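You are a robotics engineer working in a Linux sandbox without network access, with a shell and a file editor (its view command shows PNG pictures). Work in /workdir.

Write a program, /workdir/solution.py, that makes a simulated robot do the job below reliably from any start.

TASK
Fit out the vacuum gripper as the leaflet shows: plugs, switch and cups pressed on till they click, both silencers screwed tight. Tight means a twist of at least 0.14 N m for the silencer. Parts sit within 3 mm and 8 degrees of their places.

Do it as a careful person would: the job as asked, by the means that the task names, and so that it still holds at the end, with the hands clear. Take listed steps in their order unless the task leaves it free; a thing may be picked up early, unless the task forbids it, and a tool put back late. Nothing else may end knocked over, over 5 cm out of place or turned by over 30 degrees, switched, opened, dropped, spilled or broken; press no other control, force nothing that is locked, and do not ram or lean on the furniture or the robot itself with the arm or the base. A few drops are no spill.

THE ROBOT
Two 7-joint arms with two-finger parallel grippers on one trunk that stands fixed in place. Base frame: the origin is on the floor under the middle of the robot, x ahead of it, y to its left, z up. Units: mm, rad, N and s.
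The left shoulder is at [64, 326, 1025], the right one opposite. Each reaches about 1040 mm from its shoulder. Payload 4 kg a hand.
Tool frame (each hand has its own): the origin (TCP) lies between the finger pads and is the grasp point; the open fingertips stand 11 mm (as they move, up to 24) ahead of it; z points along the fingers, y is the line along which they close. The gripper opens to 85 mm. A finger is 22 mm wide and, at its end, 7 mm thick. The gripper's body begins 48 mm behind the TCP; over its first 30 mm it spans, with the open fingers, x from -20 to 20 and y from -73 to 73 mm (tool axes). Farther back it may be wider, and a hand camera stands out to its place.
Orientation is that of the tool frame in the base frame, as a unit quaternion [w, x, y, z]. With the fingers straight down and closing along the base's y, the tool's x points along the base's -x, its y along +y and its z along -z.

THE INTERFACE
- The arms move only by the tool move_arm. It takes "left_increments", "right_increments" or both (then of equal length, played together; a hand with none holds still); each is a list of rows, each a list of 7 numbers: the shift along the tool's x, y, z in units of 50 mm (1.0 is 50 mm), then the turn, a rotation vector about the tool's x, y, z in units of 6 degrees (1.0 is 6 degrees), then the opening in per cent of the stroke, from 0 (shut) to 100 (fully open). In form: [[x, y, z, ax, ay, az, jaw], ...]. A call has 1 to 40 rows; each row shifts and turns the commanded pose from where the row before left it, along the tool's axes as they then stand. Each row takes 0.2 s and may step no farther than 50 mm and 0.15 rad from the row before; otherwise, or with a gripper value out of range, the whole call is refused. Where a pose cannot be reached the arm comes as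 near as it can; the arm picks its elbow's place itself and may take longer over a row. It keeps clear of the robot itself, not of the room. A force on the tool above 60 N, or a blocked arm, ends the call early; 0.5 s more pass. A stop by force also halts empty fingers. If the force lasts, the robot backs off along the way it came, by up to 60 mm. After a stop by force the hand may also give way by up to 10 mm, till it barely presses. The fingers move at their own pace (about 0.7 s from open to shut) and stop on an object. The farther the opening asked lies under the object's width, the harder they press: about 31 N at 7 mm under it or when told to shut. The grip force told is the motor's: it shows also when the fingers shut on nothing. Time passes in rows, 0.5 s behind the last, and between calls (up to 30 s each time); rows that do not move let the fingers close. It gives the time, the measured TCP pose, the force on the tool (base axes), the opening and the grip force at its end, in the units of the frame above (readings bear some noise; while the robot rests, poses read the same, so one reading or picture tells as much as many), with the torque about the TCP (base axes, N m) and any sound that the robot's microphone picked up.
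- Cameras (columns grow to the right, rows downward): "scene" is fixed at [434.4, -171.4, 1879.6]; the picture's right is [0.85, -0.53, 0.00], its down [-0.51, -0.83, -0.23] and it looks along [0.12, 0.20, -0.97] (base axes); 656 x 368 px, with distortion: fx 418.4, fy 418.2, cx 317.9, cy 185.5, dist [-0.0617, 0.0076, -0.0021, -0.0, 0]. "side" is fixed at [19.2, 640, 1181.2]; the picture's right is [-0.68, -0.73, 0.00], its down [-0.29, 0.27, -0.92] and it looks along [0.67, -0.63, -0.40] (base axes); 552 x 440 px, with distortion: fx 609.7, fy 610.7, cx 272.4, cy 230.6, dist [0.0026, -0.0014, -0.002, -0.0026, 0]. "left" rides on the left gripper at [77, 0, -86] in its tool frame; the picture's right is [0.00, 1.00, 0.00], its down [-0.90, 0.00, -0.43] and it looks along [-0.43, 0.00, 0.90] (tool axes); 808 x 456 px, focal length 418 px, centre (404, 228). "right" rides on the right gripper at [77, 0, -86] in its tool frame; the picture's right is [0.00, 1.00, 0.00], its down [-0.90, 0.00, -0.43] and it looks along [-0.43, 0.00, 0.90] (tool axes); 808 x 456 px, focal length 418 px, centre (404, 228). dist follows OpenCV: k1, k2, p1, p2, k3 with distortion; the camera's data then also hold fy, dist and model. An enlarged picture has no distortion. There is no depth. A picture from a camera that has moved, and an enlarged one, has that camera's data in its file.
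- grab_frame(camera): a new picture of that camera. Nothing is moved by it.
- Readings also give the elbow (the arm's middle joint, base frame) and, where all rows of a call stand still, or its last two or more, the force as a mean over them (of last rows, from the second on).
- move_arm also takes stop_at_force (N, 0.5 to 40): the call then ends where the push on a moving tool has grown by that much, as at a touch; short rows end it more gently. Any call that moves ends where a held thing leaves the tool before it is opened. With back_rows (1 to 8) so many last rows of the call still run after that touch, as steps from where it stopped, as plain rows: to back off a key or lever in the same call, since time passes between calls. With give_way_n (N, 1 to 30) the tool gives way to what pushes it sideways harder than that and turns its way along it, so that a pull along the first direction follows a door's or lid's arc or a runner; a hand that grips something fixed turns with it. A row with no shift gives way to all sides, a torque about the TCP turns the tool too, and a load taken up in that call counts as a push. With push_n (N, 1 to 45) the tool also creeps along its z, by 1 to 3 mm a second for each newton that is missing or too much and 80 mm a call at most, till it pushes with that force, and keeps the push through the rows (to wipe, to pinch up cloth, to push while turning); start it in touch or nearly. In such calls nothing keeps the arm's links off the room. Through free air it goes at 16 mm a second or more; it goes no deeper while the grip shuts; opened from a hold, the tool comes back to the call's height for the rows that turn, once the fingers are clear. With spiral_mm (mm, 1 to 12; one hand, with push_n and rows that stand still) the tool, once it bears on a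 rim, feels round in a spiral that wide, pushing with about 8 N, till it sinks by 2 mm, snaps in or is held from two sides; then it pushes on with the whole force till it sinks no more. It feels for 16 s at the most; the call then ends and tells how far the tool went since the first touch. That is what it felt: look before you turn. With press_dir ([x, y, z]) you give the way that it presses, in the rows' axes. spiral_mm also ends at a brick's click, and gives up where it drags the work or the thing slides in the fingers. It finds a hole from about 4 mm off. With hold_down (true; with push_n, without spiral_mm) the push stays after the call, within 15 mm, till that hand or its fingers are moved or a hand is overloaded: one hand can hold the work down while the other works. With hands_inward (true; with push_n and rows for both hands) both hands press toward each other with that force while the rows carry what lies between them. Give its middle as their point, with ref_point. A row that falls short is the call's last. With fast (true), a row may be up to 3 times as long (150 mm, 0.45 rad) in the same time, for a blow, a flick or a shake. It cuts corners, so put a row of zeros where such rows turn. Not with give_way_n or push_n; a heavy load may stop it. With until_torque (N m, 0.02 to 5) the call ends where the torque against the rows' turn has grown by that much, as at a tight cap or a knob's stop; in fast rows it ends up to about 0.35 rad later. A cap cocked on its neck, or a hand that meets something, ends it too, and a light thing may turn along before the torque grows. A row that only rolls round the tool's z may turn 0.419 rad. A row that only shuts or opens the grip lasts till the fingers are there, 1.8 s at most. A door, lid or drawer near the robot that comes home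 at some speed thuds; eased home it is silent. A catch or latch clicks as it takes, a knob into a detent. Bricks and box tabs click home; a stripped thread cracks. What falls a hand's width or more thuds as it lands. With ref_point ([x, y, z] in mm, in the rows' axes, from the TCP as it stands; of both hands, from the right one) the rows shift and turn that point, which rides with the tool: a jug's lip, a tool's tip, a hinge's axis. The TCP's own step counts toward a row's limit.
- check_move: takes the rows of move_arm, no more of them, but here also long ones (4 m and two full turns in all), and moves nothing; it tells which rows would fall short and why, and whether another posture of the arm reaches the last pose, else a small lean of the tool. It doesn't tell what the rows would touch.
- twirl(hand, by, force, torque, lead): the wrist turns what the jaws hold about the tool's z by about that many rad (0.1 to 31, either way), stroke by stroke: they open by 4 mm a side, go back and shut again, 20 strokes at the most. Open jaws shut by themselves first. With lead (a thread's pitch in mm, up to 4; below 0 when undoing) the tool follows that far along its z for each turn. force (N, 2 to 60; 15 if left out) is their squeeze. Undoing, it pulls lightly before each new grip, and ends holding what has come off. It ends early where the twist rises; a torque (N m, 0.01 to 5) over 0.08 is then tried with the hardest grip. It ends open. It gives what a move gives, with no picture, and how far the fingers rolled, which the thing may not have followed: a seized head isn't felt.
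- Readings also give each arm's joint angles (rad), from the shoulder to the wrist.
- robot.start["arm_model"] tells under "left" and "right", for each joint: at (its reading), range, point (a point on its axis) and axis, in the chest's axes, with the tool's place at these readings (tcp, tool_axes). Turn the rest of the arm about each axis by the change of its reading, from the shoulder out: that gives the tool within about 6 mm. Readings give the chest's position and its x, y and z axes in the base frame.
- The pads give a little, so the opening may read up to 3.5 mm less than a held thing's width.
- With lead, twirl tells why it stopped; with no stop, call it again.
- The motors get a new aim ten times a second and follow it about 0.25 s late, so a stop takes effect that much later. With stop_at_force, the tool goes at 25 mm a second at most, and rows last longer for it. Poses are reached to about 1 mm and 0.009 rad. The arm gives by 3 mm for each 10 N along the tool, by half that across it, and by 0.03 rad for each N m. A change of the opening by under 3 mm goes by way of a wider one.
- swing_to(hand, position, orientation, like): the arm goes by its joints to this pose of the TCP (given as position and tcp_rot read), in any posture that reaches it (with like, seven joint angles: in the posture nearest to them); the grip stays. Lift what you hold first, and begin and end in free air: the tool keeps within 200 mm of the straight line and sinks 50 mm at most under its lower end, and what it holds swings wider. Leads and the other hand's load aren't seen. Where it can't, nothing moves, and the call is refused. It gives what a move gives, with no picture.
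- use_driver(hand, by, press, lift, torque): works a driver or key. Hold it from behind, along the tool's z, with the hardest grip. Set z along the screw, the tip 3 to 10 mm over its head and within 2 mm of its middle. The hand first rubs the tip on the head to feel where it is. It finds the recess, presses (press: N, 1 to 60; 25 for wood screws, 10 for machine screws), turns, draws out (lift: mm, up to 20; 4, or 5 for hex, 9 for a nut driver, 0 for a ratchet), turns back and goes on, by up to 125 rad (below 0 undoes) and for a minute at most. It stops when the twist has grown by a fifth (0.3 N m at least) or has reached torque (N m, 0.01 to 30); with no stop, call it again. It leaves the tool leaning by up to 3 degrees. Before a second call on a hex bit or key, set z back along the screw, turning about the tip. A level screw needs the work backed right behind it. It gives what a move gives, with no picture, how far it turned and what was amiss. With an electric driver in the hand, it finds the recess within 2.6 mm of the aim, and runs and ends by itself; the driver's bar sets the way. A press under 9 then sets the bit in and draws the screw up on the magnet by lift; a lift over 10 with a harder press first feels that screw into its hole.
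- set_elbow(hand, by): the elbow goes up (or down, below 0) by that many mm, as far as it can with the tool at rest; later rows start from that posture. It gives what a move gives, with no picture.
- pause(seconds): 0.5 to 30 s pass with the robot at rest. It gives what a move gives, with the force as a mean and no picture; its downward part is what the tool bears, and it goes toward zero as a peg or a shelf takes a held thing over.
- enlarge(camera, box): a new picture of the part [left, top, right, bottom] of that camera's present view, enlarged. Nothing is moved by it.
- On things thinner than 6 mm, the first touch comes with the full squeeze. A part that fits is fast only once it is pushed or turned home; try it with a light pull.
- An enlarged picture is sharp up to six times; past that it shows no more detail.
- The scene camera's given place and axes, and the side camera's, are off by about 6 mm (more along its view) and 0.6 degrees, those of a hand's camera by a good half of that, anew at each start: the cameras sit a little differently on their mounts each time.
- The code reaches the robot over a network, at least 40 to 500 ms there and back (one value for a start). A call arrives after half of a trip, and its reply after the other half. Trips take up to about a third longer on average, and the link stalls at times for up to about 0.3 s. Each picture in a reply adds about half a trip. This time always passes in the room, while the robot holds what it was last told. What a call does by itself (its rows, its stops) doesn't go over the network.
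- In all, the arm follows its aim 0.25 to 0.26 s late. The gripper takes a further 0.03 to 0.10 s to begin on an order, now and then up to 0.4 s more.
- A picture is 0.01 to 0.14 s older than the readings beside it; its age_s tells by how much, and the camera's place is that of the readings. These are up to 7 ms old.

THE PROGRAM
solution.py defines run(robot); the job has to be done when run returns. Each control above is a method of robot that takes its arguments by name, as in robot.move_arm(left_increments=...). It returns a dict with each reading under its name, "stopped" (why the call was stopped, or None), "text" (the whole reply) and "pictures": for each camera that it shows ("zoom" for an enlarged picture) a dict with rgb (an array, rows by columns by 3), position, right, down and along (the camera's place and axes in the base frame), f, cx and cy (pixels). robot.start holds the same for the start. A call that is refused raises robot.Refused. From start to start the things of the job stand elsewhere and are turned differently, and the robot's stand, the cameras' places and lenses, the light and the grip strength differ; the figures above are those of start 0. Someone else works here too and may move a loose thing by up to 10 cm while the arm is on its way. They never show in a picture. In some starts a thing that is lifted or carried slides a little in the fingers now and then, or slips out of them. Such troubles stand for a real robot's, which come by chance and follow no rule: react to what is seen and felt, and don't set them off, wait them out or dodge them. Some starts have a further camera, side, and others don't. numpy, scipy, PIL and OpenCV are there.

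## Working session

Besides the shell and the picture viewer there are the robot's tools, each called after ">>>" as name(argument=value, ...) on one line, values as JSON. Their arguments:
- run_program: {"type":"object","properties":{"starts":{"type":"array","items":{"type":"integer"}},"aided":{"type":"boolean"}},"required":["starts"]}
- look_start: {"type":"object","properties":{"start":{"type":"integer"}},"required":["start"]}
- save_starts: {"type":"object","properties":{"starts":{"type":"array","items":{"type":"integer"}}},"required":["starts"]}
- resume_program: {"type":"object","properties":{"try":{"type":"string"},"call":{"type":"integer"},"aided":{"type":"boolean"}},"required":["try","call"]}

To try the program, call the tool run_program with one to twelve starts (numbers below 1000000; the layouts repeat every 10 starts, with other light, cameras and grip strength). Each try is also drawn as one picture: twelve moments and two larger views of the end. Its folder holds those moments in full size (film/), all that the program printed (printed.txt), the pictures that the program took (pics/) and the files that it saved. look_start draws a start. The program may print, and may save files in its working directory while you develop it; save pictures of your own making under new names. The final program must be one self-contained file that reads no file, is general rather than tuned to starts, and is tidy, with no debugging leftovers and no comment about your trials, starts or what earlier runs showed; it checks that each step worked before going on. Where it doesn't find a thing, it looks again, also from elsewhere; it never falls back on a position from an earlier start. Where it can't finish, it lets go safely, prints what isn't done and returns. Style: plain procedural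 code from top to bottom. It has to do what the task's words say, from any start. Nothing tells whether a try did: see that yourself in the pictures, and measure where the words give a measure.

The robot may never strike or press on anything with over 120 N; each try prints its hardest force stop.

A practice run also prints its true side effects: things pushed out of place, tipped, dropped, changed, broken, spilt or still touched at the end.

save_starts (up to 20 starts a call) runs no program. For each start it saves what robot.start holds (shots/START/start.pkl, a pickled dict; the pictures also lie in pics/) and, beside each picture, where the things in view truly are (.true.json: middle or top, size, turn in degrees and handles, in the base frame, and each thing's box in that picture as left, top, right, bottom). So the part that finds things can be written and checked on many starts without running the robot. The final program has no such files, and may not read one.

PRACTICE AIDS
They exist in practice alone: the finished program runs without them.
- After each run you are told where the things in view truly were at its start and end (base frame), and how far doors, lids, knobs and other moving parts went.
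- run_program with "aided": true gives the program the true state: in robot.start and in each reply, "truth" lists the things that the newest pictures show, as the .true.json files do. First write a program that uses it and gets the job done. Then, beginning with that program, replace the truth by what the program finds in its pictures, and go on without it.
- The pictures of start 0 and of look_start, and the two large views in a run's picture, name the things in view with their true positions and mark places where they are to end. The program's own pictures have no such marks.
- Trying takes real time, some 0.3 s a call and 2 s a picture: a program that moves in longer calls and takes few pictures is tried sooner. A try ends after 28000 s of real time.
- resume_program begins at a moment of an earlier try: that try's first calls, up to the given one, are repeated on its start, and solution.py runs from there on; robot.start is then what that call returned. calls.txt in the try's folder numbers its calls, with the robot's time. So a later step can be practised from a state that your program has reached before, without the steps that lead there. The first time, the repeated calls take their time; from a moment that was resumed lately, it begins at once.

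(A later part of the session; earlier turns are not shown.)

```bash
cd /workdir && cat src/c_robot.py
```

```text
# ---------------------------------------------------------------- readings and moves

def call(control, **arguments):
    reply = getattr(STATE["robot"], control)(**arguments)
    STATE["readings"].update(reply)
    if reply.get("heard"):
        STATE["sounds"].append(str(reply["heard"]))
    return reply


def reading(hand, name):
    return STATE["readings"][hand + "_" + name]


def tool_pose(hand):
    """The measured TCP and tool axes in the cell frame."""
    origin, axes = STATE["frame"][hand]
    w, x, y, z = reading(hand, "tcp_rot")
    return axes.T @ (reading(hand, "position") - origin), axes.T @ Rotation.from_quat([x, y, z, w]).as_matrix()


def row(hand, shift=(0, 0, 0), turn=(0, 0, 0)):
    jaw = float(np.clip(STATE["jaw"][hand] / 0.85, 0, 100))
    return [float(s) / 50 for s in shift] + [float(np.degrees(t)) / 6 for t in turn] + [jaw]


def play(hand, rows, **options):
    """Play rows. Gives the last reply, and whether the hand got through them all."""
    for first in range(0, len(rows), 40):
        reply = call("move_arm", **{hand + "_increments": rows[first:first + 40]}, **options)
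        if reply["stopped"] or any("out of reach" in key for key in reply):
            STATE["aim"][hand] = tool_pose(hand)
            return reply, False
    return reply, True


def move(hand, p, R=None, step=30.0, **options):
    """Move in a straight line. True if nothing stopped the hand."""
    start, axes = STATE["aim"][hand]
    R = axes if R is None else R
    turn = rotvec(axes.T @ R)
    count = int(max(1, np.ceil(np.linalg.norm(p - start) / step), np.ceil(np.linalg.norm(turn) / 0.14)))
    rows = [row(hand, (axes @ rot(turn * k / count)).T @ (p - start) / count, turn / count) for k in range(count)]
    STATE["aim"][hand] = (np.array(p, float), R)
    return play(hand, rows + [row(hand)], **options)[1]


def set_jaw(hand, opening):
    STATE["jaw"][hand] = opening
    play(hand, [row(hand)])
    return reading(hand, "opening")


def swing(hand, p, R):
    """Go to a pose by the joints, elbow up. True if the hand got there."""
    origin, axes = STATE["frame"][hand]
    x, y, z, w = Rotation.from_matrix(axes @ R).as_quat()
    side = 1 if hand == "right" else -1
    q = joints(hand, p, R)
    like = [side * q[0], q[1], 0, q[2], -side * q[3], q[4], -side * q[5]]
    try:
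        reply = call("swing_to", hand=hand, position=(origin + axes @ p).tolist(),
                     orientation=[float(w), float(x), float(y), float(z)], like=[float(a) for a in like])
    except STATE["robot"].Refused:
        return False
    arrived = not reply["stopped"] and np.linalg.norm(tool_pose(hand)[0] - p) < 6
    STATE["aim"][hand] = (np.array(p, float), R) if arrived else tool_pose(hand)
    return arrived


# ---------------------------------------------------------------- reach and clearance

def shoulder(hand):
    return np.array([60.0, 330.0 if hand == "left" else -330.0, 1025.0])


def shoulder_in_cell(hand):
    origin, axes = STATE["frame"][hand]
    return axes.T @ (shoulder(hand) - origin)


def joints(hand, p, R):
    """Angles of the elbow-up posture: bearing, shoulder, elbow and the wrist's three."""
    origin, axes = STATE["frame"][hand]
    wrist = origin + axes @ (p - WRIST * R[:, 2]) - shoulder(hand)
    span = np.linalg.norm(wrist)
    elbow = np.arccos(np.clip((span ** 2 - UPPER_ARM ** 2 - FOREARM ** 2) / (2 * UPPER_ARM * FOREARM), -1, 1))
    bearing = np.arctan2(wrist[1], wrist[0])
    lift = np.arccos(wrist[2] / span) - np.arctan2(FOREARM * np.sin(elbow), UPPER_ARM + FOREARM * np.cos(elbow))
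    M = (rot_z(bearing) @ rot_y(lift + elbow)).T @ axes @ R
    sign = 1 if M[0, 2] >= 0 else -1
    return np.array([bearing, lift, elbow, np.arctan2(sign * M[1, 2], sign * M[0, 2]),
                     sign * np.arccos(np.clip(M[2, 2], -1, 1)), np.arctan2(-sign * M[2, 1], sign * M[2, 0])])


def arm_places(hand, q):
    """The elbow, the TCP and the tool axes at these angles, in the cell frame."""
    origin, axes = STATE["frame"][hand]
    upper = axes.T @ rot_z(q[0]) @ rot_y(q[1])
    fore = upper @ rot_y(q[2])
    R = fore @ rot_z(q[3]) @ rot_y(q[4]) @ rot_z(q[5] + np.pi)
    elbow = shoulder_in_cell(hand) + UPPER_ARM * upper[:, 2]
    return elbow, elbow + FOREARM * fore[:, 2] + WRIST * R[:, 2], R


def strain(hand, p, R):
    """How awkward a pose is for the arm; infinite where it is out of reach."""
    q = joints(hand, p, R)
    if not (0.3 < q[2] < 2.3 and abs(q[0]) < 2.6 and abs(q[4]) < 1.92 and abs(q[5]) < 2.85):
        return np.inf
    stretched = 4 * max(0, 0.6 - q[2])
    cramped = 4 * max(0, 0.15 - q[1]) + 4 * max(0, 0.3 - abs(q[4]))
    return stretched + cramped + 0.25 * abs(q[5]) + 0.3 * abs(q[3])


def clearance(hand, p, R, balls, solids):
    """Least distance of the hand (balls in the tool frame) and the forearm from the solids."""
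    elbow = arm_places(hand, joints(hand, p, R))[0]
    wrist = p - WRIST * R[:, 2]
    forearm = [(*(wrist + t * (elbow - wrist)), 65) for t in (0.25, 0.5, 0.75, 1)]
    near = [s for s in solids if np.linalg.norm(s[0] - p) < 135 + np.linalg.norm(s[2]) + s[3] or s[2].max() > 70]
    return gap(np.vstack([moved_balls(balls, p, R), forearm]), near)


def obstacles(without=None):
    solids = [block(*limits) for limits in FURNITURE] + body_solids()
    for thing in STATE["things"]:
        if thing is not without:
            solids += placed(STATE["models"][thing["kind"]]["solids"], thing["p"], thing["R"])
    return solids


def travel(hand, p, R, load=np.zeros((0, 4))):
    """Swing to a pose, by way of higher stops where the direct way is not clear."""
    other = HANDS[hand == "left"]
    if STATE["busy"] == other:
        park(other)
    STATE["busy"] = hand
    balls, solids = np.vstack([hand_balls(STATE["jaw"][hand]), load]), obstacles()

    def room(q):
        return clearance(hand, *arm_places(hand, q)[1:], balls, solids)

    for _ in range(2):
        start, goal = joints(hand, *tool_pose(hand)), joints(hand, p, R)
        wanted = min(25, 0.8 * room(start), 0.8 * room(goal))
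        routes = []
        for first, second in ((0, 0), (0.15, 0), (0, 0.15), (0.15, 0.15), (0.3, 0.3), (0.5, 0.5)):
            stops = [q - [0, a, 0, 0, 0, 0] for q, a in ((start, first), (goal, second)) if a] + [goal]
            least = min(room(a + t * (b - a)) for a, b in zip([start] + stops, stops) for t in np.linspace(0, 1, 13))
            routes.append((min(least, wanted), stops))
            if least >= wanted:
                break
        least, stops = max(routes, key=lambda route: route[0])
        if least > min(wanted, 3) - 1e-6 and all(swing(hand, *arm_places(hand, q)[1:]) for q in stops):
            return True
        swing(hand, *arm_places(hand, joints(hand, *tool_pose(hand)) - [0, 0.2, 0, 0, 0, 0])[1:])
    return False


def rest_pose(hand):
    """High up near the shoulder, turned a little away from the other arm."""
    origin, axes = STATE["frame"][hand]
    bearing = 0.45 if hand == "left" else -0.45
    p = shoulder(hand) + rot_z(bearing) @ [400, 0, 110]
    return axes.T @ (p - origin), axes.T @ tool_axes(bearing, 0.1)


def park(hand):
    STATE["busy"] = None
    parked = travel(hand, *rest_pose(hand))
    STATE["busy"] = None
    return parked
```

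```bash
cd /workdir && cat src/d_vision.py src/e_find.py src/z_run.py src/dev_tail.py
```

```text
# ---------------------------------------------------------------- pictures

def make_view(picture, hand=None):
    """A picture with its camera's place, prepared for finding edges."""
    rgb, f = picture["rgb"], picture["f"]
    centre = np.array([picture["cx"], picture["cy"]]) - 0.5
    if picture.get("dist") is not None:
        K = np.array([[f, 0, centre[0]], [0, f, centre[1]], [0, 0, 1]])
        rgb = cv2.undistort(rgb, K * [[1], [1], [1]] + np.diag([0, picture["fy"] - f, 0]), np.array(picture["dist"]), None, K)
    u, _, vt = np.linalg.svd(np.stack([picture["right"], picture["down"], picture["along"]], 1))
    view = dict(hand=hand, given=(np.array(picture["position"], float), u @ vt), f=f, centre=centre, rgb=rgb,
                soft=cv2.GaussianBlur(np.sqrt(rgb.astype(np.float32)), (0, 0), 0.8),
                cover=np.full(rgb.shape[:2], -999, np.float32))
    view["c"], view["C"] = view["given"]
    if hand:
        place_camera(view, STATE["frame"][hand], STATE["mount"][hand])
        p, R = tool_pose(hand)
        for points in finger_pieces(reading(hand, "opening")):
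            paint(view, view["cover"], points @ R.T + p, 999)
        view["cover"] = cv2.dilate(view["cover"], np.ones((5, 5)))
    return view


def place_camera(view, frame, mount):
    """Set the camera's place c and axes C in the cell frame, allowing for how it sits on its mount."""
    (origin, axes), (position, given) = frame, view["given"]
    view["c"] = axes.T @ (position + given @ mount[:3] - origin)
    view["C"] = axes.T @ given @ rot(mount[3:] / 1000)


def project(view, points):
    d = (points - view["c"]) @ view["C"]
    return d[..., :2] / np.maximum(d[..., 2:], 1) * view["f"] + view["centre"]


def on_plane(view, pixels, z):
    rays = np.c_[(pixels - view["centre"]) / view["f"], np.ones(len(pixels))] @ view["C"].T
    return view["c"] + rays * (z - view["c"][2]) / np.minimum(rays[:, 2:], -1e-3)


def paint(view, image, points, value):
    points = points[(points - view["c"]) @ view["C"][:, 2] > 3]
    if len(points) > 2:
        cv2.fillConvexPoly(image, cv2.convexHull(np.clip(project(view, points), -2e4, 2e4).round().astype(np.int32)), value)


def look_up(image, pixels, outside=0.0):
    """The image's values at an array of places."""
    flat = pixels.reshape(-1, pixels.shape[-2], 2).astype(np.float32)
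    values = cv2.remap(image, flat, None, cv2.INTER_LINEAR, borderMode=cv2.BORDER_CONSTANT, borderValue=(outside,) * 4)
    return values.reshape(pixels.shape[:-1] + image.shape[2:])


def take_view(hand, target=None, width=0):
    """A picture from the hand; with a target, enlarged to about that width (mm) round it."""
    call("pause", seconds=0.5)
    if target is None:
        return make_view(call("grab_frame", camera=hand)["pictures"][hand], hand)
    p, R = tool_pose(hand)
    d = (target - p - R @ CAMERA_AT) @ R @ CAMERA_AXES
    size = np.array([808, 456])
    half = size / 2 * np.clip(418 * width / d[2] / 456, 1 / 3, 1)
    middle = np.clip(d[:2] / d[2] * 418 + size / 2, half, size - half)
    box = [int(round(b)) for b in (*(middle - half), *(middle + half))]
    return make_view(call("enlarge", camera=hand, box=box)["pictures"]["zoom"], hand)


def outline(view, shape, p, R, spacing=4.0):
    """Points of the shape that show as edges in this view, their image normals and their pieces."""
    c = R.T @ (view["c"] - p)
    order = np.argsort([-np.linalg.norm(part["order_at"] - c) for part in shape])
    height, width = view["cover"].shape
    layers = np.full((height, width), -1, np.int16)
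    found = []
    for rank, index in enumerate(order):
        points = shape[index]["points"]
        pixels = np.clip(project(view, points @ R.T + p), -2e4, 2e4)
        a = cv2.convexHull(pixels.astype(np.float32), returnPoints=False)[:, 0]
        b = np.roll(a, -1)
        cv2.fillConvexPoly(layers, np.round(pixels[a] * 16).astype(np.int32), rank, shift=4)
        sides = pixels[b] - pixels[a]
        lengths = np.linalg.norm(sides, axis=1) + 1e-9
        ends = np.cumsum(lengths)
        marks = np.arange(spacing / 2, ends[-1], max(spacing, ends[-1] / 300))
        k = np.searchsorted(ends, marks)
        back = ((ends[k] - marks) / lengths[k])[:, None]
        found.append((points[b[k]] * (1 - back) + points[a[k]] * back, sides[k, ::-1] * [1, -1] / lengths[k, None],
                      np.full(len(k), rank), np.full(len(k), index)))
    points, normals, ranks, pieces = (np.concatenate(values) for values in zip(*found))
    pixels = project(view, points @ R.T + p)
    outer, inner = (np.clip(np.round(pixels + s * normals).astype(int), 0, [width - 1, height - 1]) for s in (2, -2))
    shown = (layers[outer[:, 1], outer[:, 0]] < ranks) & (layers[inner[:, 1], inner[:, 0]] <= ranks)
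    return points[shown], normals[shown], pieces[shown]


def in_sight(view, points):
    """Which points lie in the picture, with nothing known in front of them."""
    pixels = project(view, points)
    return look_up(view["cover"], pixels, 999.0) < points[..., 2] + 1


def nearest_edges(view, pixels, normals, reach):
    """How far along each normal the best edge lies (pixels), and its strength."""
    steps = np.arange(-reach - 1, reach + 1.01, 0.5)
    line = cv2.remap(view["soft"], (pixels[:, None] + normals[:, None] * steps[:, None]).astype(np.float32), None,
                     cv2.INTER_LINEAR, borderMode=cv2.BORDER_REPLICATE)
    slope, steps = np.linalg.norm(line[:, 2:] - line[:, :-2], axis=2), steps[1:-1]
    peaks = np.zeros_like(slope)
    peaks[:, 1:-1] = slope[:, 1:-1] * (slope[:, 1:-1] >= np.maximum(slope[:, 2:], slope[:, :-2]))
    k = np.clip((np.sqrt(peaks) * np.exp(-0.5 * (steps / reach) ** 2)).argmax(1), 1, len(steps) - 2)
    i = np.arange(len(k))
    before, top, after = slope[i, k - 1], slope[i, k], slope[i, k + 1]
    return steps[k] + 0.5 * np.clip(0.5 * (before - after) / np.minimum(before - 2 * top + after, -1e-6), -0.5, 0.5), peaks[i, k]


def fit_edges(shape, views, arrange, spread, reaches):
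    """Fit a shape's outline to the edges in the views.

    arrange(x) gives the shape's pose for the unknowns x, and may move the cameras;
    spread is how far each unknown is expected to lie from 0. Gives x and the share of edges met.
    """
    x, met = np.zeros(len(spread)), 0.0
    for reach in reaches:
        p, R = arrange(x)
        matches, total = [], 0
        for view in views:
            points, normals, _ = outline(view, shape, p, R)
            seen = in_sight(view, points @ R.T + p) if len(points) else np.zeros(0, bool)
            if seen.sum() > 5:
                pixels = project(view, points[seen] @ R.T + p)
                offset, strength = nearest_edges(view, pixels, normals[seen], reach)
                good = strength > 0.12
                total += seen.sum()
                matches.append((view, points[seen][good], normals[seen][good], ((pixels * normals[seen]).sum(1) + offset)[good]))
        if not matches:
            break

        def misses(x):
            p, R = arrange(x)
            return np.concatenate([(project(view, points @ R.T + p) * normals).sum(1) - edge
                                   for view, points, normals, edge in matches] + [x / spread])

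        x = least_squares(misses, x, loss="cauchy", f_scale=max(0.6, reach / 4), x_scale=spread, max_nfev=8).x
        met = (np.abs(misses(x)[:-len(x)]) < 1.0).sum() / total
    arrange(x)
    return x, met


def edge_field(view):
    """Per pixel: the edge's direction as a doubled angle, scaled by how clear the edge is."""
    if "edges" not in view:
        gx, gy = (cv2.Sobel(view["soft"], cv2.CV_32F, *order, scale=0.125) for order in ((1, 0), (0, 1)))
        xx, yy, xy = (gx * gx).sum(2), (gy * gy).sum(2), (gx * gy).sum(2)
        field = np.dstack([xx - yy, 2 * xy]) * (np.tanh(np.sqrt(xx + yy) / 0.35) / (xx + yy + 1e-6))[..., None]
        view["edges"] = cv2.GaussianBlur(field, (0, 0), 0.7)
    return view["edges"]


def edge_scores(view, shape, p, R, shifts):
    """For each shift of the shape: how well edges follow its outline, and the share of it in sight."""
    points, normals, _ = outline(view, shape, p, R)
    if not len(points):
        return np.zeros(len(shifts)), np.zeros(len(shifts))
    points = points @ R.T + p + shifts[:, None]
    seen = in_sight(view, points)
    doubled = np.c_[normals[:, 0] ** 2 - normals[:, 1] ** 2, 2 * normals[:, 0] * normals[:, 1]]
    along = (look_up(edge_field(view), project(view, points)) * doubled).sum(2)
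    return (along * seen).sum(1) / np.maximum(seen.sum(1), 1), seen.mean(1)


def square_grid(half, step):
    line = np.arange(-half, half + 1e-6, step)
    return np.array([(x, y, 0.0) for x in line for y in line])


# ---------------------------------------------------------------- finding the body

def spot_body(view):
    """Rough place and turn of the body in a view given in the base frame, from its brass and black bosses."""
    scale = view["f"] / (view["c"][2] - PLATE_HEIGHT)
    logs = np.log(cv2.GaussianBlur(view["rgb"].astype(np.float32), (0, 0), 4 * scale) + 8)
    yellow = (logs[..., 0] + logs[..., 1]) / 2 - logs[..., 2] - np.abs(logs[..., 0] - logs[..., 1] - 0.15) / 2
    light = logs.mean(2)
    relief = yellow - cv2.GaussianBlur(yellow, (0, 0), 15 * scale)
    size = 2 * int(10 * scale) + 1
    rows, columns = np.nonzero((relief == cv2.dilate(relief, np.ones((size, size)))) & (relief > 0.05))
    order = np.argsort(-relief[rows, columns])[:40]
    brass, black = (np.array([(x, y, 0.67 * h) for x, y, _, h, _, c in BOSSES if c == colour]) for colour in ("brass", "black"))
    bare = np.array([(x, y, 0) for x, y in ((-75, 20), (-72, -25), (-15, 20), (-5, -10), (25, -15), (24, -48),
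                                            (60, 10), (60, 45), (-55, -50), (-15, 52))])
    turns = np.array([rot_z(a) for a in np.radians(np.arange(0, 360, 2))])
    best = (0.0, None, None)
    for seed in on_plane(view, np.c_[columns[order], rows[order]], PLATE_HEIGHT + brass[0, 2]):
        for at in seed + square_grid(4, 4):
            on_brass, on_black, on_bare = (project(view, (points - brass[0]) @ turns.transpose(0, 2, 1) + at)
                                           for points in (brass, black, bare))
            bare_yellow, bare_light = look_up(yellow, on_bare, np.nan), look_up(light, on_bare, np.nan)
            yellower = np.minimum(look_up(yellow, on_brass, np.nan) - np.median(bare_yellow, 1)[:, None], 0.5)
            darker = np.minimum(np.median(bare_light, 1)[:, None] - look_up(light, on_black, np.nan), 0.8)
            score = np.nan_to_num(2 * yellower.min(1) + darker.mean(1) + darker.min(1) - 4 * bare_yellow.std(1) - bare_light.std(1))
            k = score.argmax()
            if score[k] > best[0]:
                best = (score[k], at - turns[k] @ brass[0], turns[k])
    return best


def set_frame(hand, origin, axes):
    STATE["frame"][hand] = (origin, axes)
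    STATE["aim"][hand] = tool_pose(hand)


def body_guesses():
    """Rough frames of the body: from the scene camera, then from the hands as they turn round."""
    for _ in range(2):
        yield spot_body(make_view(call("grab_frame", camera="scene")["pictures"]["scene"]))
    for bearing, hand in itertools.product((0, 0.6, -0.6, 1.2), HANDS):
        bearing *= 1 if hand == "left" else -1
        set_frame(hand, np.zeros(3), np.eye(3))
        if swing(hand, shoulder(hand) + rot_z(bearing) @ [560, 0, 140], tool_axes(bearing, 0.55)):
            view = take_view(hand)
            swing(hand, *rest_pose(hand))
            yield spot_body(view)


def aim_camera(hands, target, eye, heading=None):
    """Bring a hand camera near to eye, looking at target. Gives the hand, or None.

    heading is the wanted turn of the picture about the line of sight, from the arm's easiest.
    """
    solids, balls, options = obstacles(), hand_balls(85), []
    for hand in hands:
        outward = unit((target - shoulder_in_cell(hand)) * [1, 1, 0])
        for back, roll in itertools.product(range(-120, 281, 40), np.radians(np.arange(-120, 121, 15))):
            at = eye - back * outward
            along = unit(target - at)
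            right = unit(np.cross(along, rot_z(roll) @ outward))
            R = np.stack([right, np.cross(along, right), along], 1) @ CAMERA_AXES.T
            p = at - R @ CAMERA_AT
            cost = strain(hand, p, R) + abs(back) / 40 + (hand != STATE["busy"]) * 1.5
            cost += 3 * abs(right[1]) if heading is None else 2 * abs(roll - heading)
            options.append((cost, hand, p, R))
    tries = 0
    for cost, hand, p, R in sorted(options, key=lambda option: option[0]):
        if np.isinf(cost) or tries == 3:
            break
        if clearance(hand, p, R, balls, solids) > 25:
            tries += 1
            if travel(hand, p, R):
                return hand
    return None


def calibrate(hand):
    """Find the body's exact frame, and how the camera sits on this hand, from three views."""
    shape, views = body_shape(), []
    for heading, eye in ((0, (0, -30, 270)), (1.3, (60, -40, 240)), (-1.3, (-60, -40, 240))):
        if not aim_camera([hand], np.zeros(3), np.array(eye, float), heading):
            continue
        views.append(take_view(hand))
        origin, axes = STATE["frame"][hand]
        if len(views) == 1:
            shifts = square_grid(30, 1.5)
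            trials = [(edge_scores(views[0], shape, np.zeros(3), rot_z(a), shifts)[0], a) for a in np.radians(np.arange(-6, 6.1, 1))]
            scores, turn = max(trials, key=lambda trial: trial[0].max())
            origin, axes = origin + axes @ shifts[scores.argmax()], axes @ rot_z(turn)
        mount, found = STATE["mount"][hand], {}

        def arrange(x):
            found.update(frame=(origin + x[:3], axes @ rot_z(x[3] / 1000)), mount=mount + x[4:])
            for view in views:
                place_camera(view, found["frame"], found["mount"])
            return np.zeros(3), np.eye(3)

        reaches = (6, 4, 3, 2) if len(views) == 1 else (14, 10, 7, 5, 3, 2, 2)
        _, met = fit_edges(shape, views, arrange, np.array([5, 5, 1, 20, 3, 3, 3, 5, 5, 5.0]), reaches)
        if met < 0.5:
            return []
        STATE["mount"][hand] = found["mount"]
        set_frame(hand, *found["frame"])
    return views if len(views) > 1 else []


def find_body():
    """Settle the cell frame for each hand that can work there. Gives the views taken."""
    for score, origin, axes in body_guesses():
        if score < 1.2:
            continue
        views, STATE["hands"] = [], []
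        for hand in HANDS:
            set_frame(hand, origin, axes)
        for hand in sorted(HANDS, key=lambda hand: np.linalg.norm(shoulder_in_cell(hand))):
            if STATE["hands"]:
                if np.linalg.norm(shoulder_in_cell(hand)) > 940:
                    break
                set_frame(hand, *STATE["frame"][STATE["hands"][0]])
            taken = calibrate(hand) or calibrate(hand)
            if not taken:
                break
            views += taken
            STATE["hands"].append(hand)
        if views:
            return views
        if STATE["busy"]:
            park(STATE["busy"])
    return []


def survey():
    """Views of the whole table, from before and behind the body."""
    views = []
    for x, y in ((-260, -170), (-240, 110), (20, 130), (290, 110), (260, -150), (0, -190)):
        hand = aim_camera(STATE["hands"], np.array([1.05 * x, 0.5 * y - 15, TABLE]), np.array([x, y, 340.0]))
        if hand:
            views.append(take_view(hand))
    return views


def prepare(robot):
    STATE.update(robot=robot, readings=dict(robot.start), sounds=[], things=[], busy=None, hands=[], aim={}, frame={},
                 jaw=dict.fromkeys(HANDS, 85.0), mount=dict.fromkeys(HANDS, np.zeros(6)))
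    for hand in HANDS:
        set_frame(hand, np.zeros(3), np.eye(3))
        p, R = tool_pose(hand)
        move(hand, p + UP * max(0, 1120 - p[2]))
    for hand in HANDS + HANDS:
        if np.linalg.norm(tool_pose(hand)[0] - rest_pose(hand)[0]) > 10:
            swing(hand, *rest_pose(hand))


def run(robot):
    prepare(robot)
    views = find_body()
    survey()


# ================= DEV ONLY =================
import pickle, time
np.set_printoptions(precision=2, suppress=True, linewidth=200)
DEVLOG = []
def dbg(*a): print(*a)
_call = call
def call(control, **kw):
    try:
        r = _call(control, **kw)
    except Exception as e:
        print('  !!', control, 'refused', str(e)[:300]); raise
    STATE['n'] = STATE.get('n', 0) + 1
    if control in ('move_arm', 'swing_to', 'twirl', 'set_elbow'):
        h = kw.get('hand') or ('left' if 'left_increments' in kw else 'right')
        p, R = tool_pose(h); A = STATE['frame'][h][1]
        o = {k: v for k, v in kw.items() if 'increments' not in k and k not in ('hand', 'position', 'orientation', 'like', 'press_dir')}
        e = {k: (v[:90] if isinstance(v, str) else v) for k, v in r.items() if v is not None and not k.startswith(('left_', 'right_', 'chest', 'text', 'pictures', 'truth', 'stopped in', 'stops so')) and 'allow' not in k and k != 't'}
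        extra = ' dq %s' % np.round(np.array(r[h + '_joint angles']) - kw['like'], 2) if control == 'swing_to' else ' F %s T %s' % (np.round(A.T @ r[h + '_ft_force'], 1), np.round(A.T @ r[h + '_wrist_torque'], 2))
        print('  #%d t%.1f %s %s' % (STATE['n'], r['t'], control[:5], h[0]), np.round(p, 1), 'yaw %.0f lean %.0f' % (np.degrees(np.arctan2(-R[0, 1] * -1, -R[1, 1])), np.degrees(np.arcsin(R[2, 0]))), 'op', r[h + '_opening'], extra, o or '', e or '')
    return r
_make_view = make_view
def make_view(picture, hand=None):
    v = _make_view(picture, hand)
    v['id'] = len(DEVLOG)
    DEVLOG.append(dict(picture={**picture, 'rgb': cv2.imencode('.png', picture['rgb'])[1]}, hand=hand, n=STATE.get('n'), frame=dict(STATE['frame']), mount=dict(STATE['mount']),
                       readings={k: x for k, x in STATE['readings'].items() if k.startswith(('left_', 'right_')) or k in ('t', 'truth')},
                       things=[{k: x for k, x in t.items() if k != 'views'} for t in STATE['things']]))
    return v
_fit_edges = fit_edges
def fit_edges(shape, views, arrange, spread, reaches):
    x, met = _fit_edges(shape, views, arrange, spread, reaches)
    if len(spread) == 10: print('  calib', len(views), x, 'met %.2f' % met)
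    return x, met
_spot_body = spot_body
def spot_body(view):
    r = _spot_body(view); print('  spot', r[0], r[1]); return r
_run = run
def run(robot):
    t0 = time.process_time()
    try:
        _run(robot)
    finally:
        print('cpu %.0f' % (time.process_time() - t0), 'frames', {h: (f[0], np.degrees(rotvec(f[1])[2])) for h, f in STATE['frame'].items()}, 'mounts', STATE['mount'])
        pickle.dump(dict(log=DEVLOG, frame=STATE['frame'], mount=STATE['mount']), open('log.pkl', 'wb'))
```

```bash
cd /workdir && ls runs runs/011_start0 runs/011_start0/pics w shots | head -120; cat w/mont.py; cat w/t1.py | head -60
```

```text
runs:
002_start1
003_start0
004_start0
005_start0
006_start7
007_start7
008_start0
008_start7
009_start7
010_start7
011_start0
011_start1
011_start2
011_start3
011_start4
011_start5
011_start6
011_start7
011_start8
011_start9

runs/011_start0:
calls.txt
film
film.png
log.pkl
pics
printed.txt
solution.py

runs/011_start0/pics:
000_left.json
000_left.png
000_right.json
000_right.png
000_scene.json
000_scene.png
000_side.json
000_side.png
007_scene.json
007_scene.png
011_right.json
011_right.png
015_right.json
015_right.png
020_right.json
020_right.png
025_left.json
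025_left.png
029_left.json
029_left.png
034_left.json
034_left.png
038_left.json
038_left.png
042_left.json
042_left.png
045_left.json
045_left.png
051_right.json
051_right.png
055_right.json
055_right.png
058_right.json
058_right.png

shots:
0
1
2
3
4
5
6
7
8
9

w:
a.png
b.png
bodyfit.py
bodyfit2.py
bodyfit3.py
bodyx.pkl
findbody.py
frames.pkl
mont.py
partfit.py
rect.py
scenes_a.png
scenes_b.png
sol.py
t1.py
tri.py
vis.py
import cv2, numpy as np, sys
def mont(ims, cols, out, scale=1.0):
    ims=[cv2.imread(i) if isinstance(i,str) else i for i in ims]
    if scale!=1: ims=[cv2.resize(i,None,fx=scale,fy=scale,interpolation=cv2.INTER_AREA if scale<1 else cv2.INTER_CUBIC) for i in ims]
    H=max(i.shape[0] for i in ims);W=max(i.shape[1] for i in ims)
    rows=-(-len(ims)//cols)
    o=np.zeros((rows*H,cols*W,3),np.uint8)
    for k,i in enumerate(ims): o[k//cols*H:k//cols*H+i.shape[0],k%cols*W:k%cols*W+i.shape[1]]=i
    cv2.imwrite(out,o)
if __name__=='__main__':
    mont(sys.argv[4:],int(sys.argv[2]),sys.argv[1],float(sys.argv[3]))
import sys; sys.path.insert(0,'/workdir/w')
from sol import *
import pickle,time
np.set_printoptions(precision=2, suppress=True, linewidth=200)
# offline fake robot for the planner
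class Fake:
    class Refused(Exception): pass
    def __init__(s,i):
        s.start=pickle.load(open(f'/workdir/shots/{i}/start.pkl','rb'))
    def swing_to(s,hand,position,orientation,like):
        o,A=STATE['frame'][hand]; print('   swing',hand,A.T@(position-o),np.array(like))
        return {'stopped':None,hand+'_position':position,hand+'_tcp_rot':orientation}
    def move_arm(s,**k): return {'stopped':None}
for i in(0,4,6):
    r=Fake(i); prepare(r); t=time.time()
    sc,o,A=spot_body(make_view(r.start['pictures']['scene'])); print(i,sc,o,time.time()-t)
    for h in HANDS: set_frame(h,o,A)
    STATE['hands']=[h for h in HANDS if np.linalg.norm(shoulder_in_cell(h))<940]; print(STATE['hands'],[np.linalg.norm(shoulder_in_cell(h)) for h in HANDS])
    for hand in STATE['hands']:
        for heading, eye in ((0, (0, -30, 270)), (1.3, (60, -40, 240)), (-1.3, (-60, -40, 240))):
            t=time.time(); aim_camera([hand],np.zeros(3),np.array(eye,float),heading); p,R=tool_pose(hand); print(' cam',p+R@CAMERA_AT,time.time()-t)
    for x, y in ((-260, -170), (-240, 110), (20, 130), (290, 110), (260, -150), (0, -190)):
        hand = aim_camera(STATE["hands"], np.array([1.05 * x, 0.5 * y - 15, TABLE]), np.array([x, y, 340.0])); p,R=tool_pose(hand); print(' cam',(x,y),p+R@CAMERA_AT,(R@CAMERA_AXES)[:,0])
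```

```bash
cd /workdir && python3 w/mont.py w/a.png 2 1 $(ls runs/011_start0/pics/*.png | tail -6) && python3 w/mont.py w/b.png 2 1 $(ls runs/011_start1/pics/*.png | tail -6)
```

```text
(no output)
```

View /workdir/w/a.png

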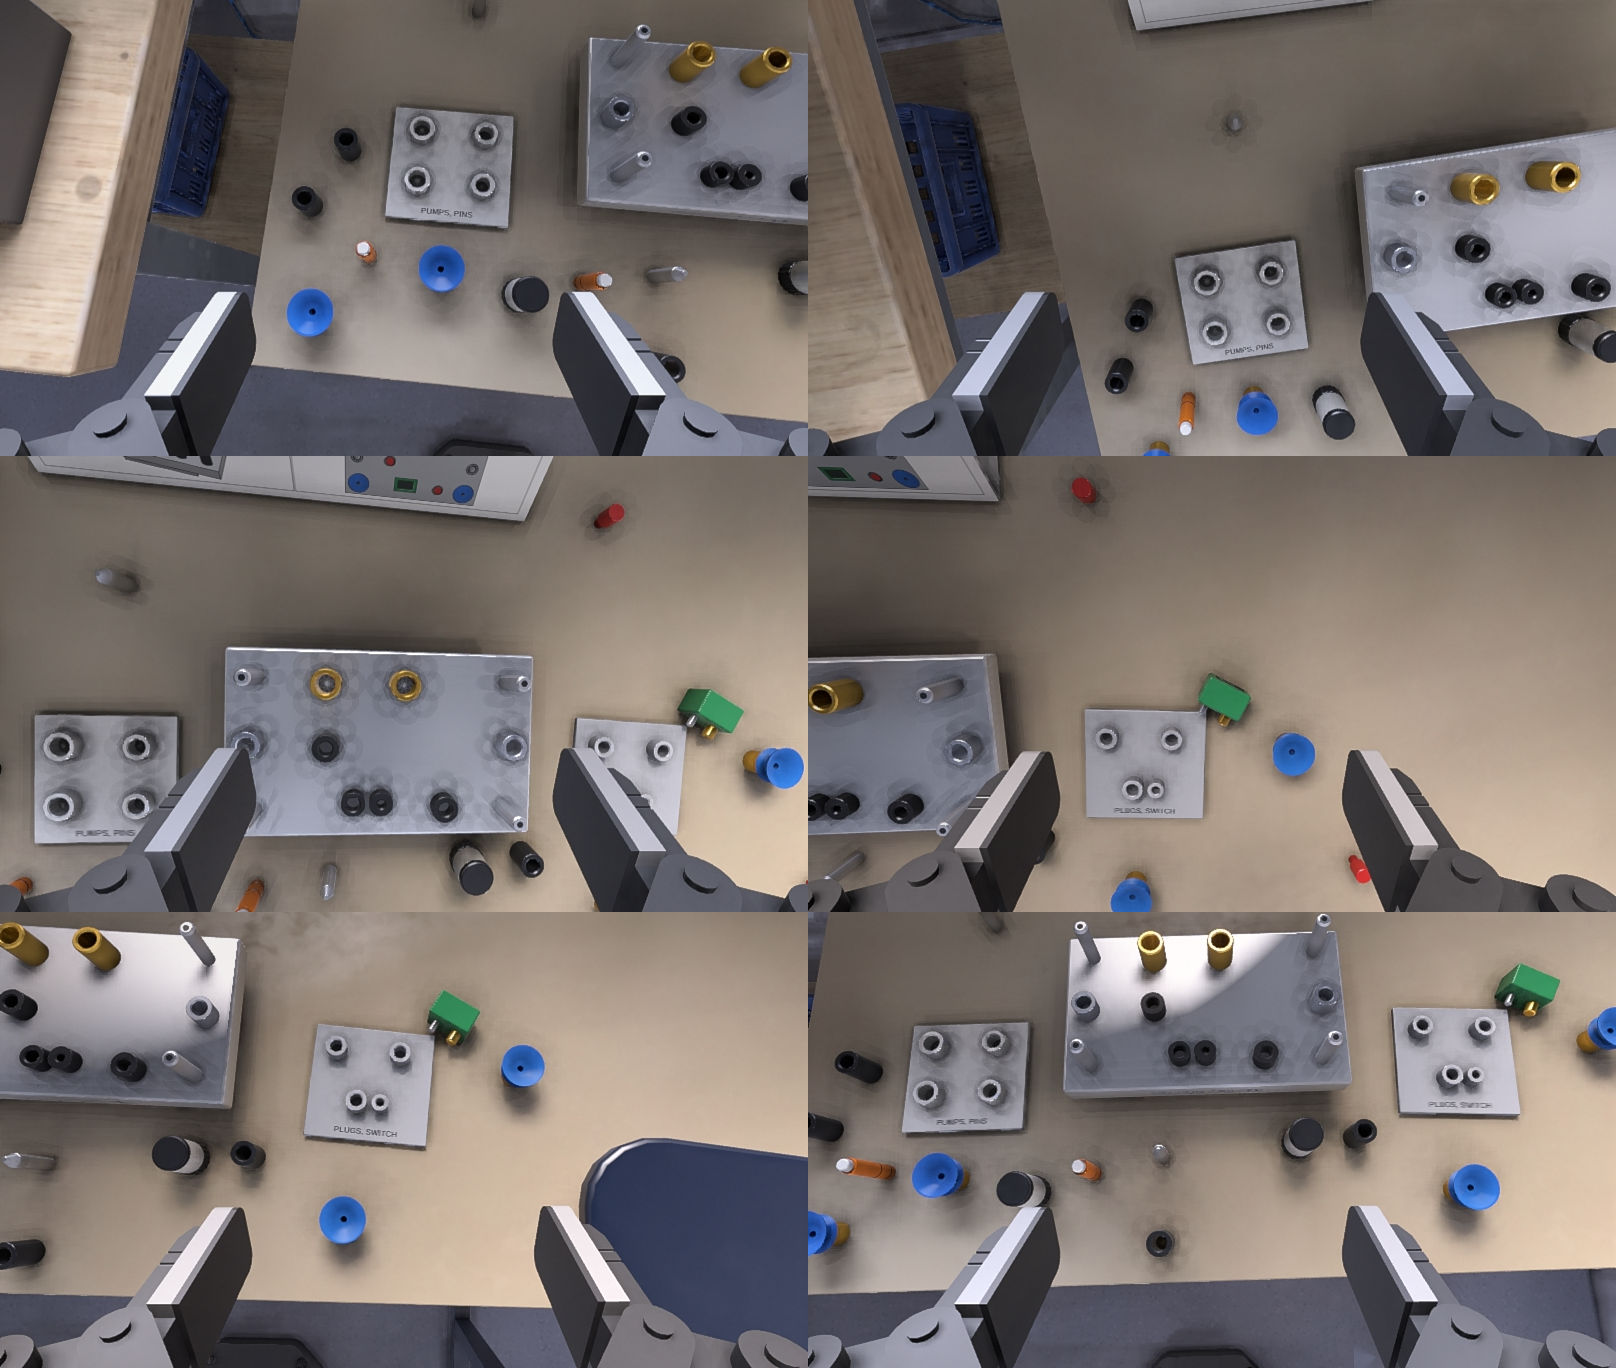

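View /workdir/w/b.png

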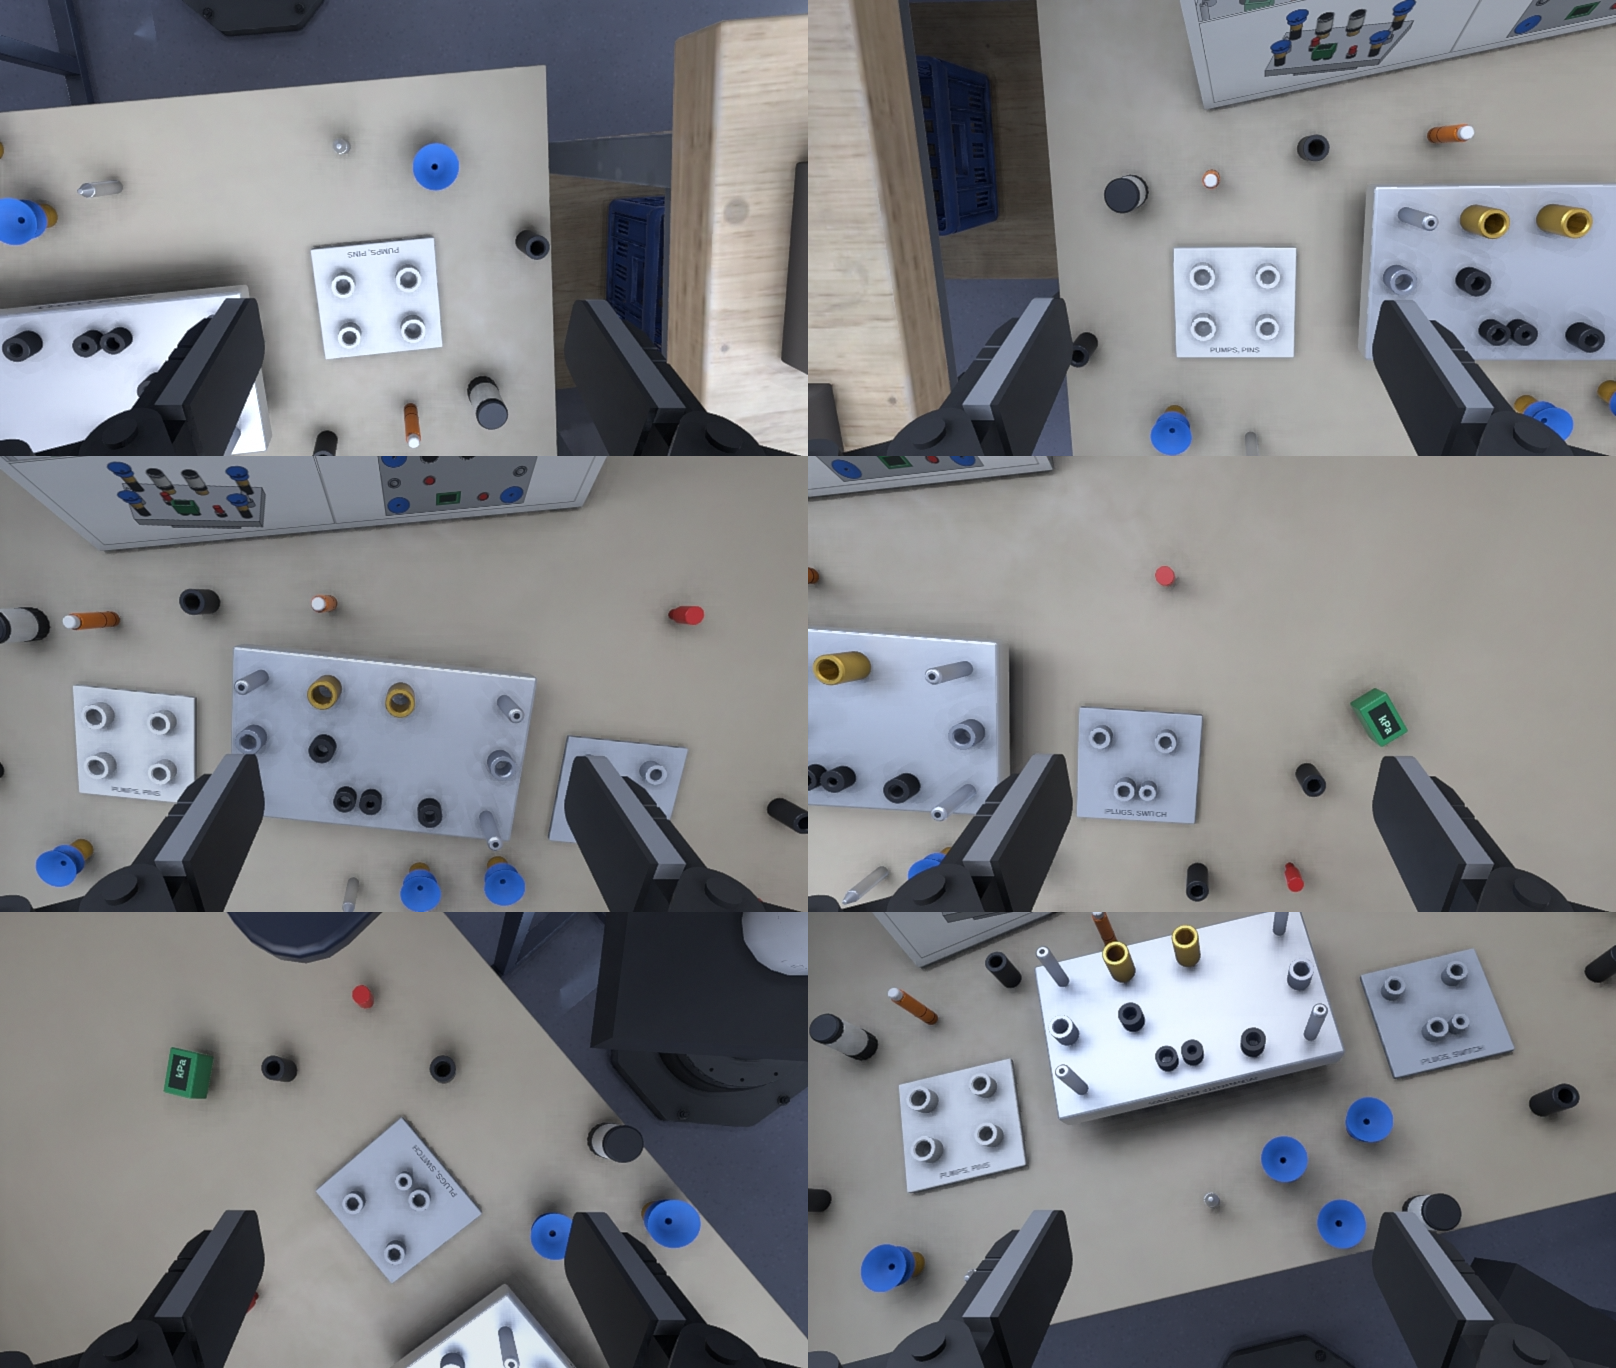

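```bash
cd /workdir && for i in 2 3 4 5 6 7 8 9; do python3 w/mont.py w/s$i.png 2 1 $(ls runs/011_start$i/pics/*.png | tail -6); done
```

```text
(no output)
```

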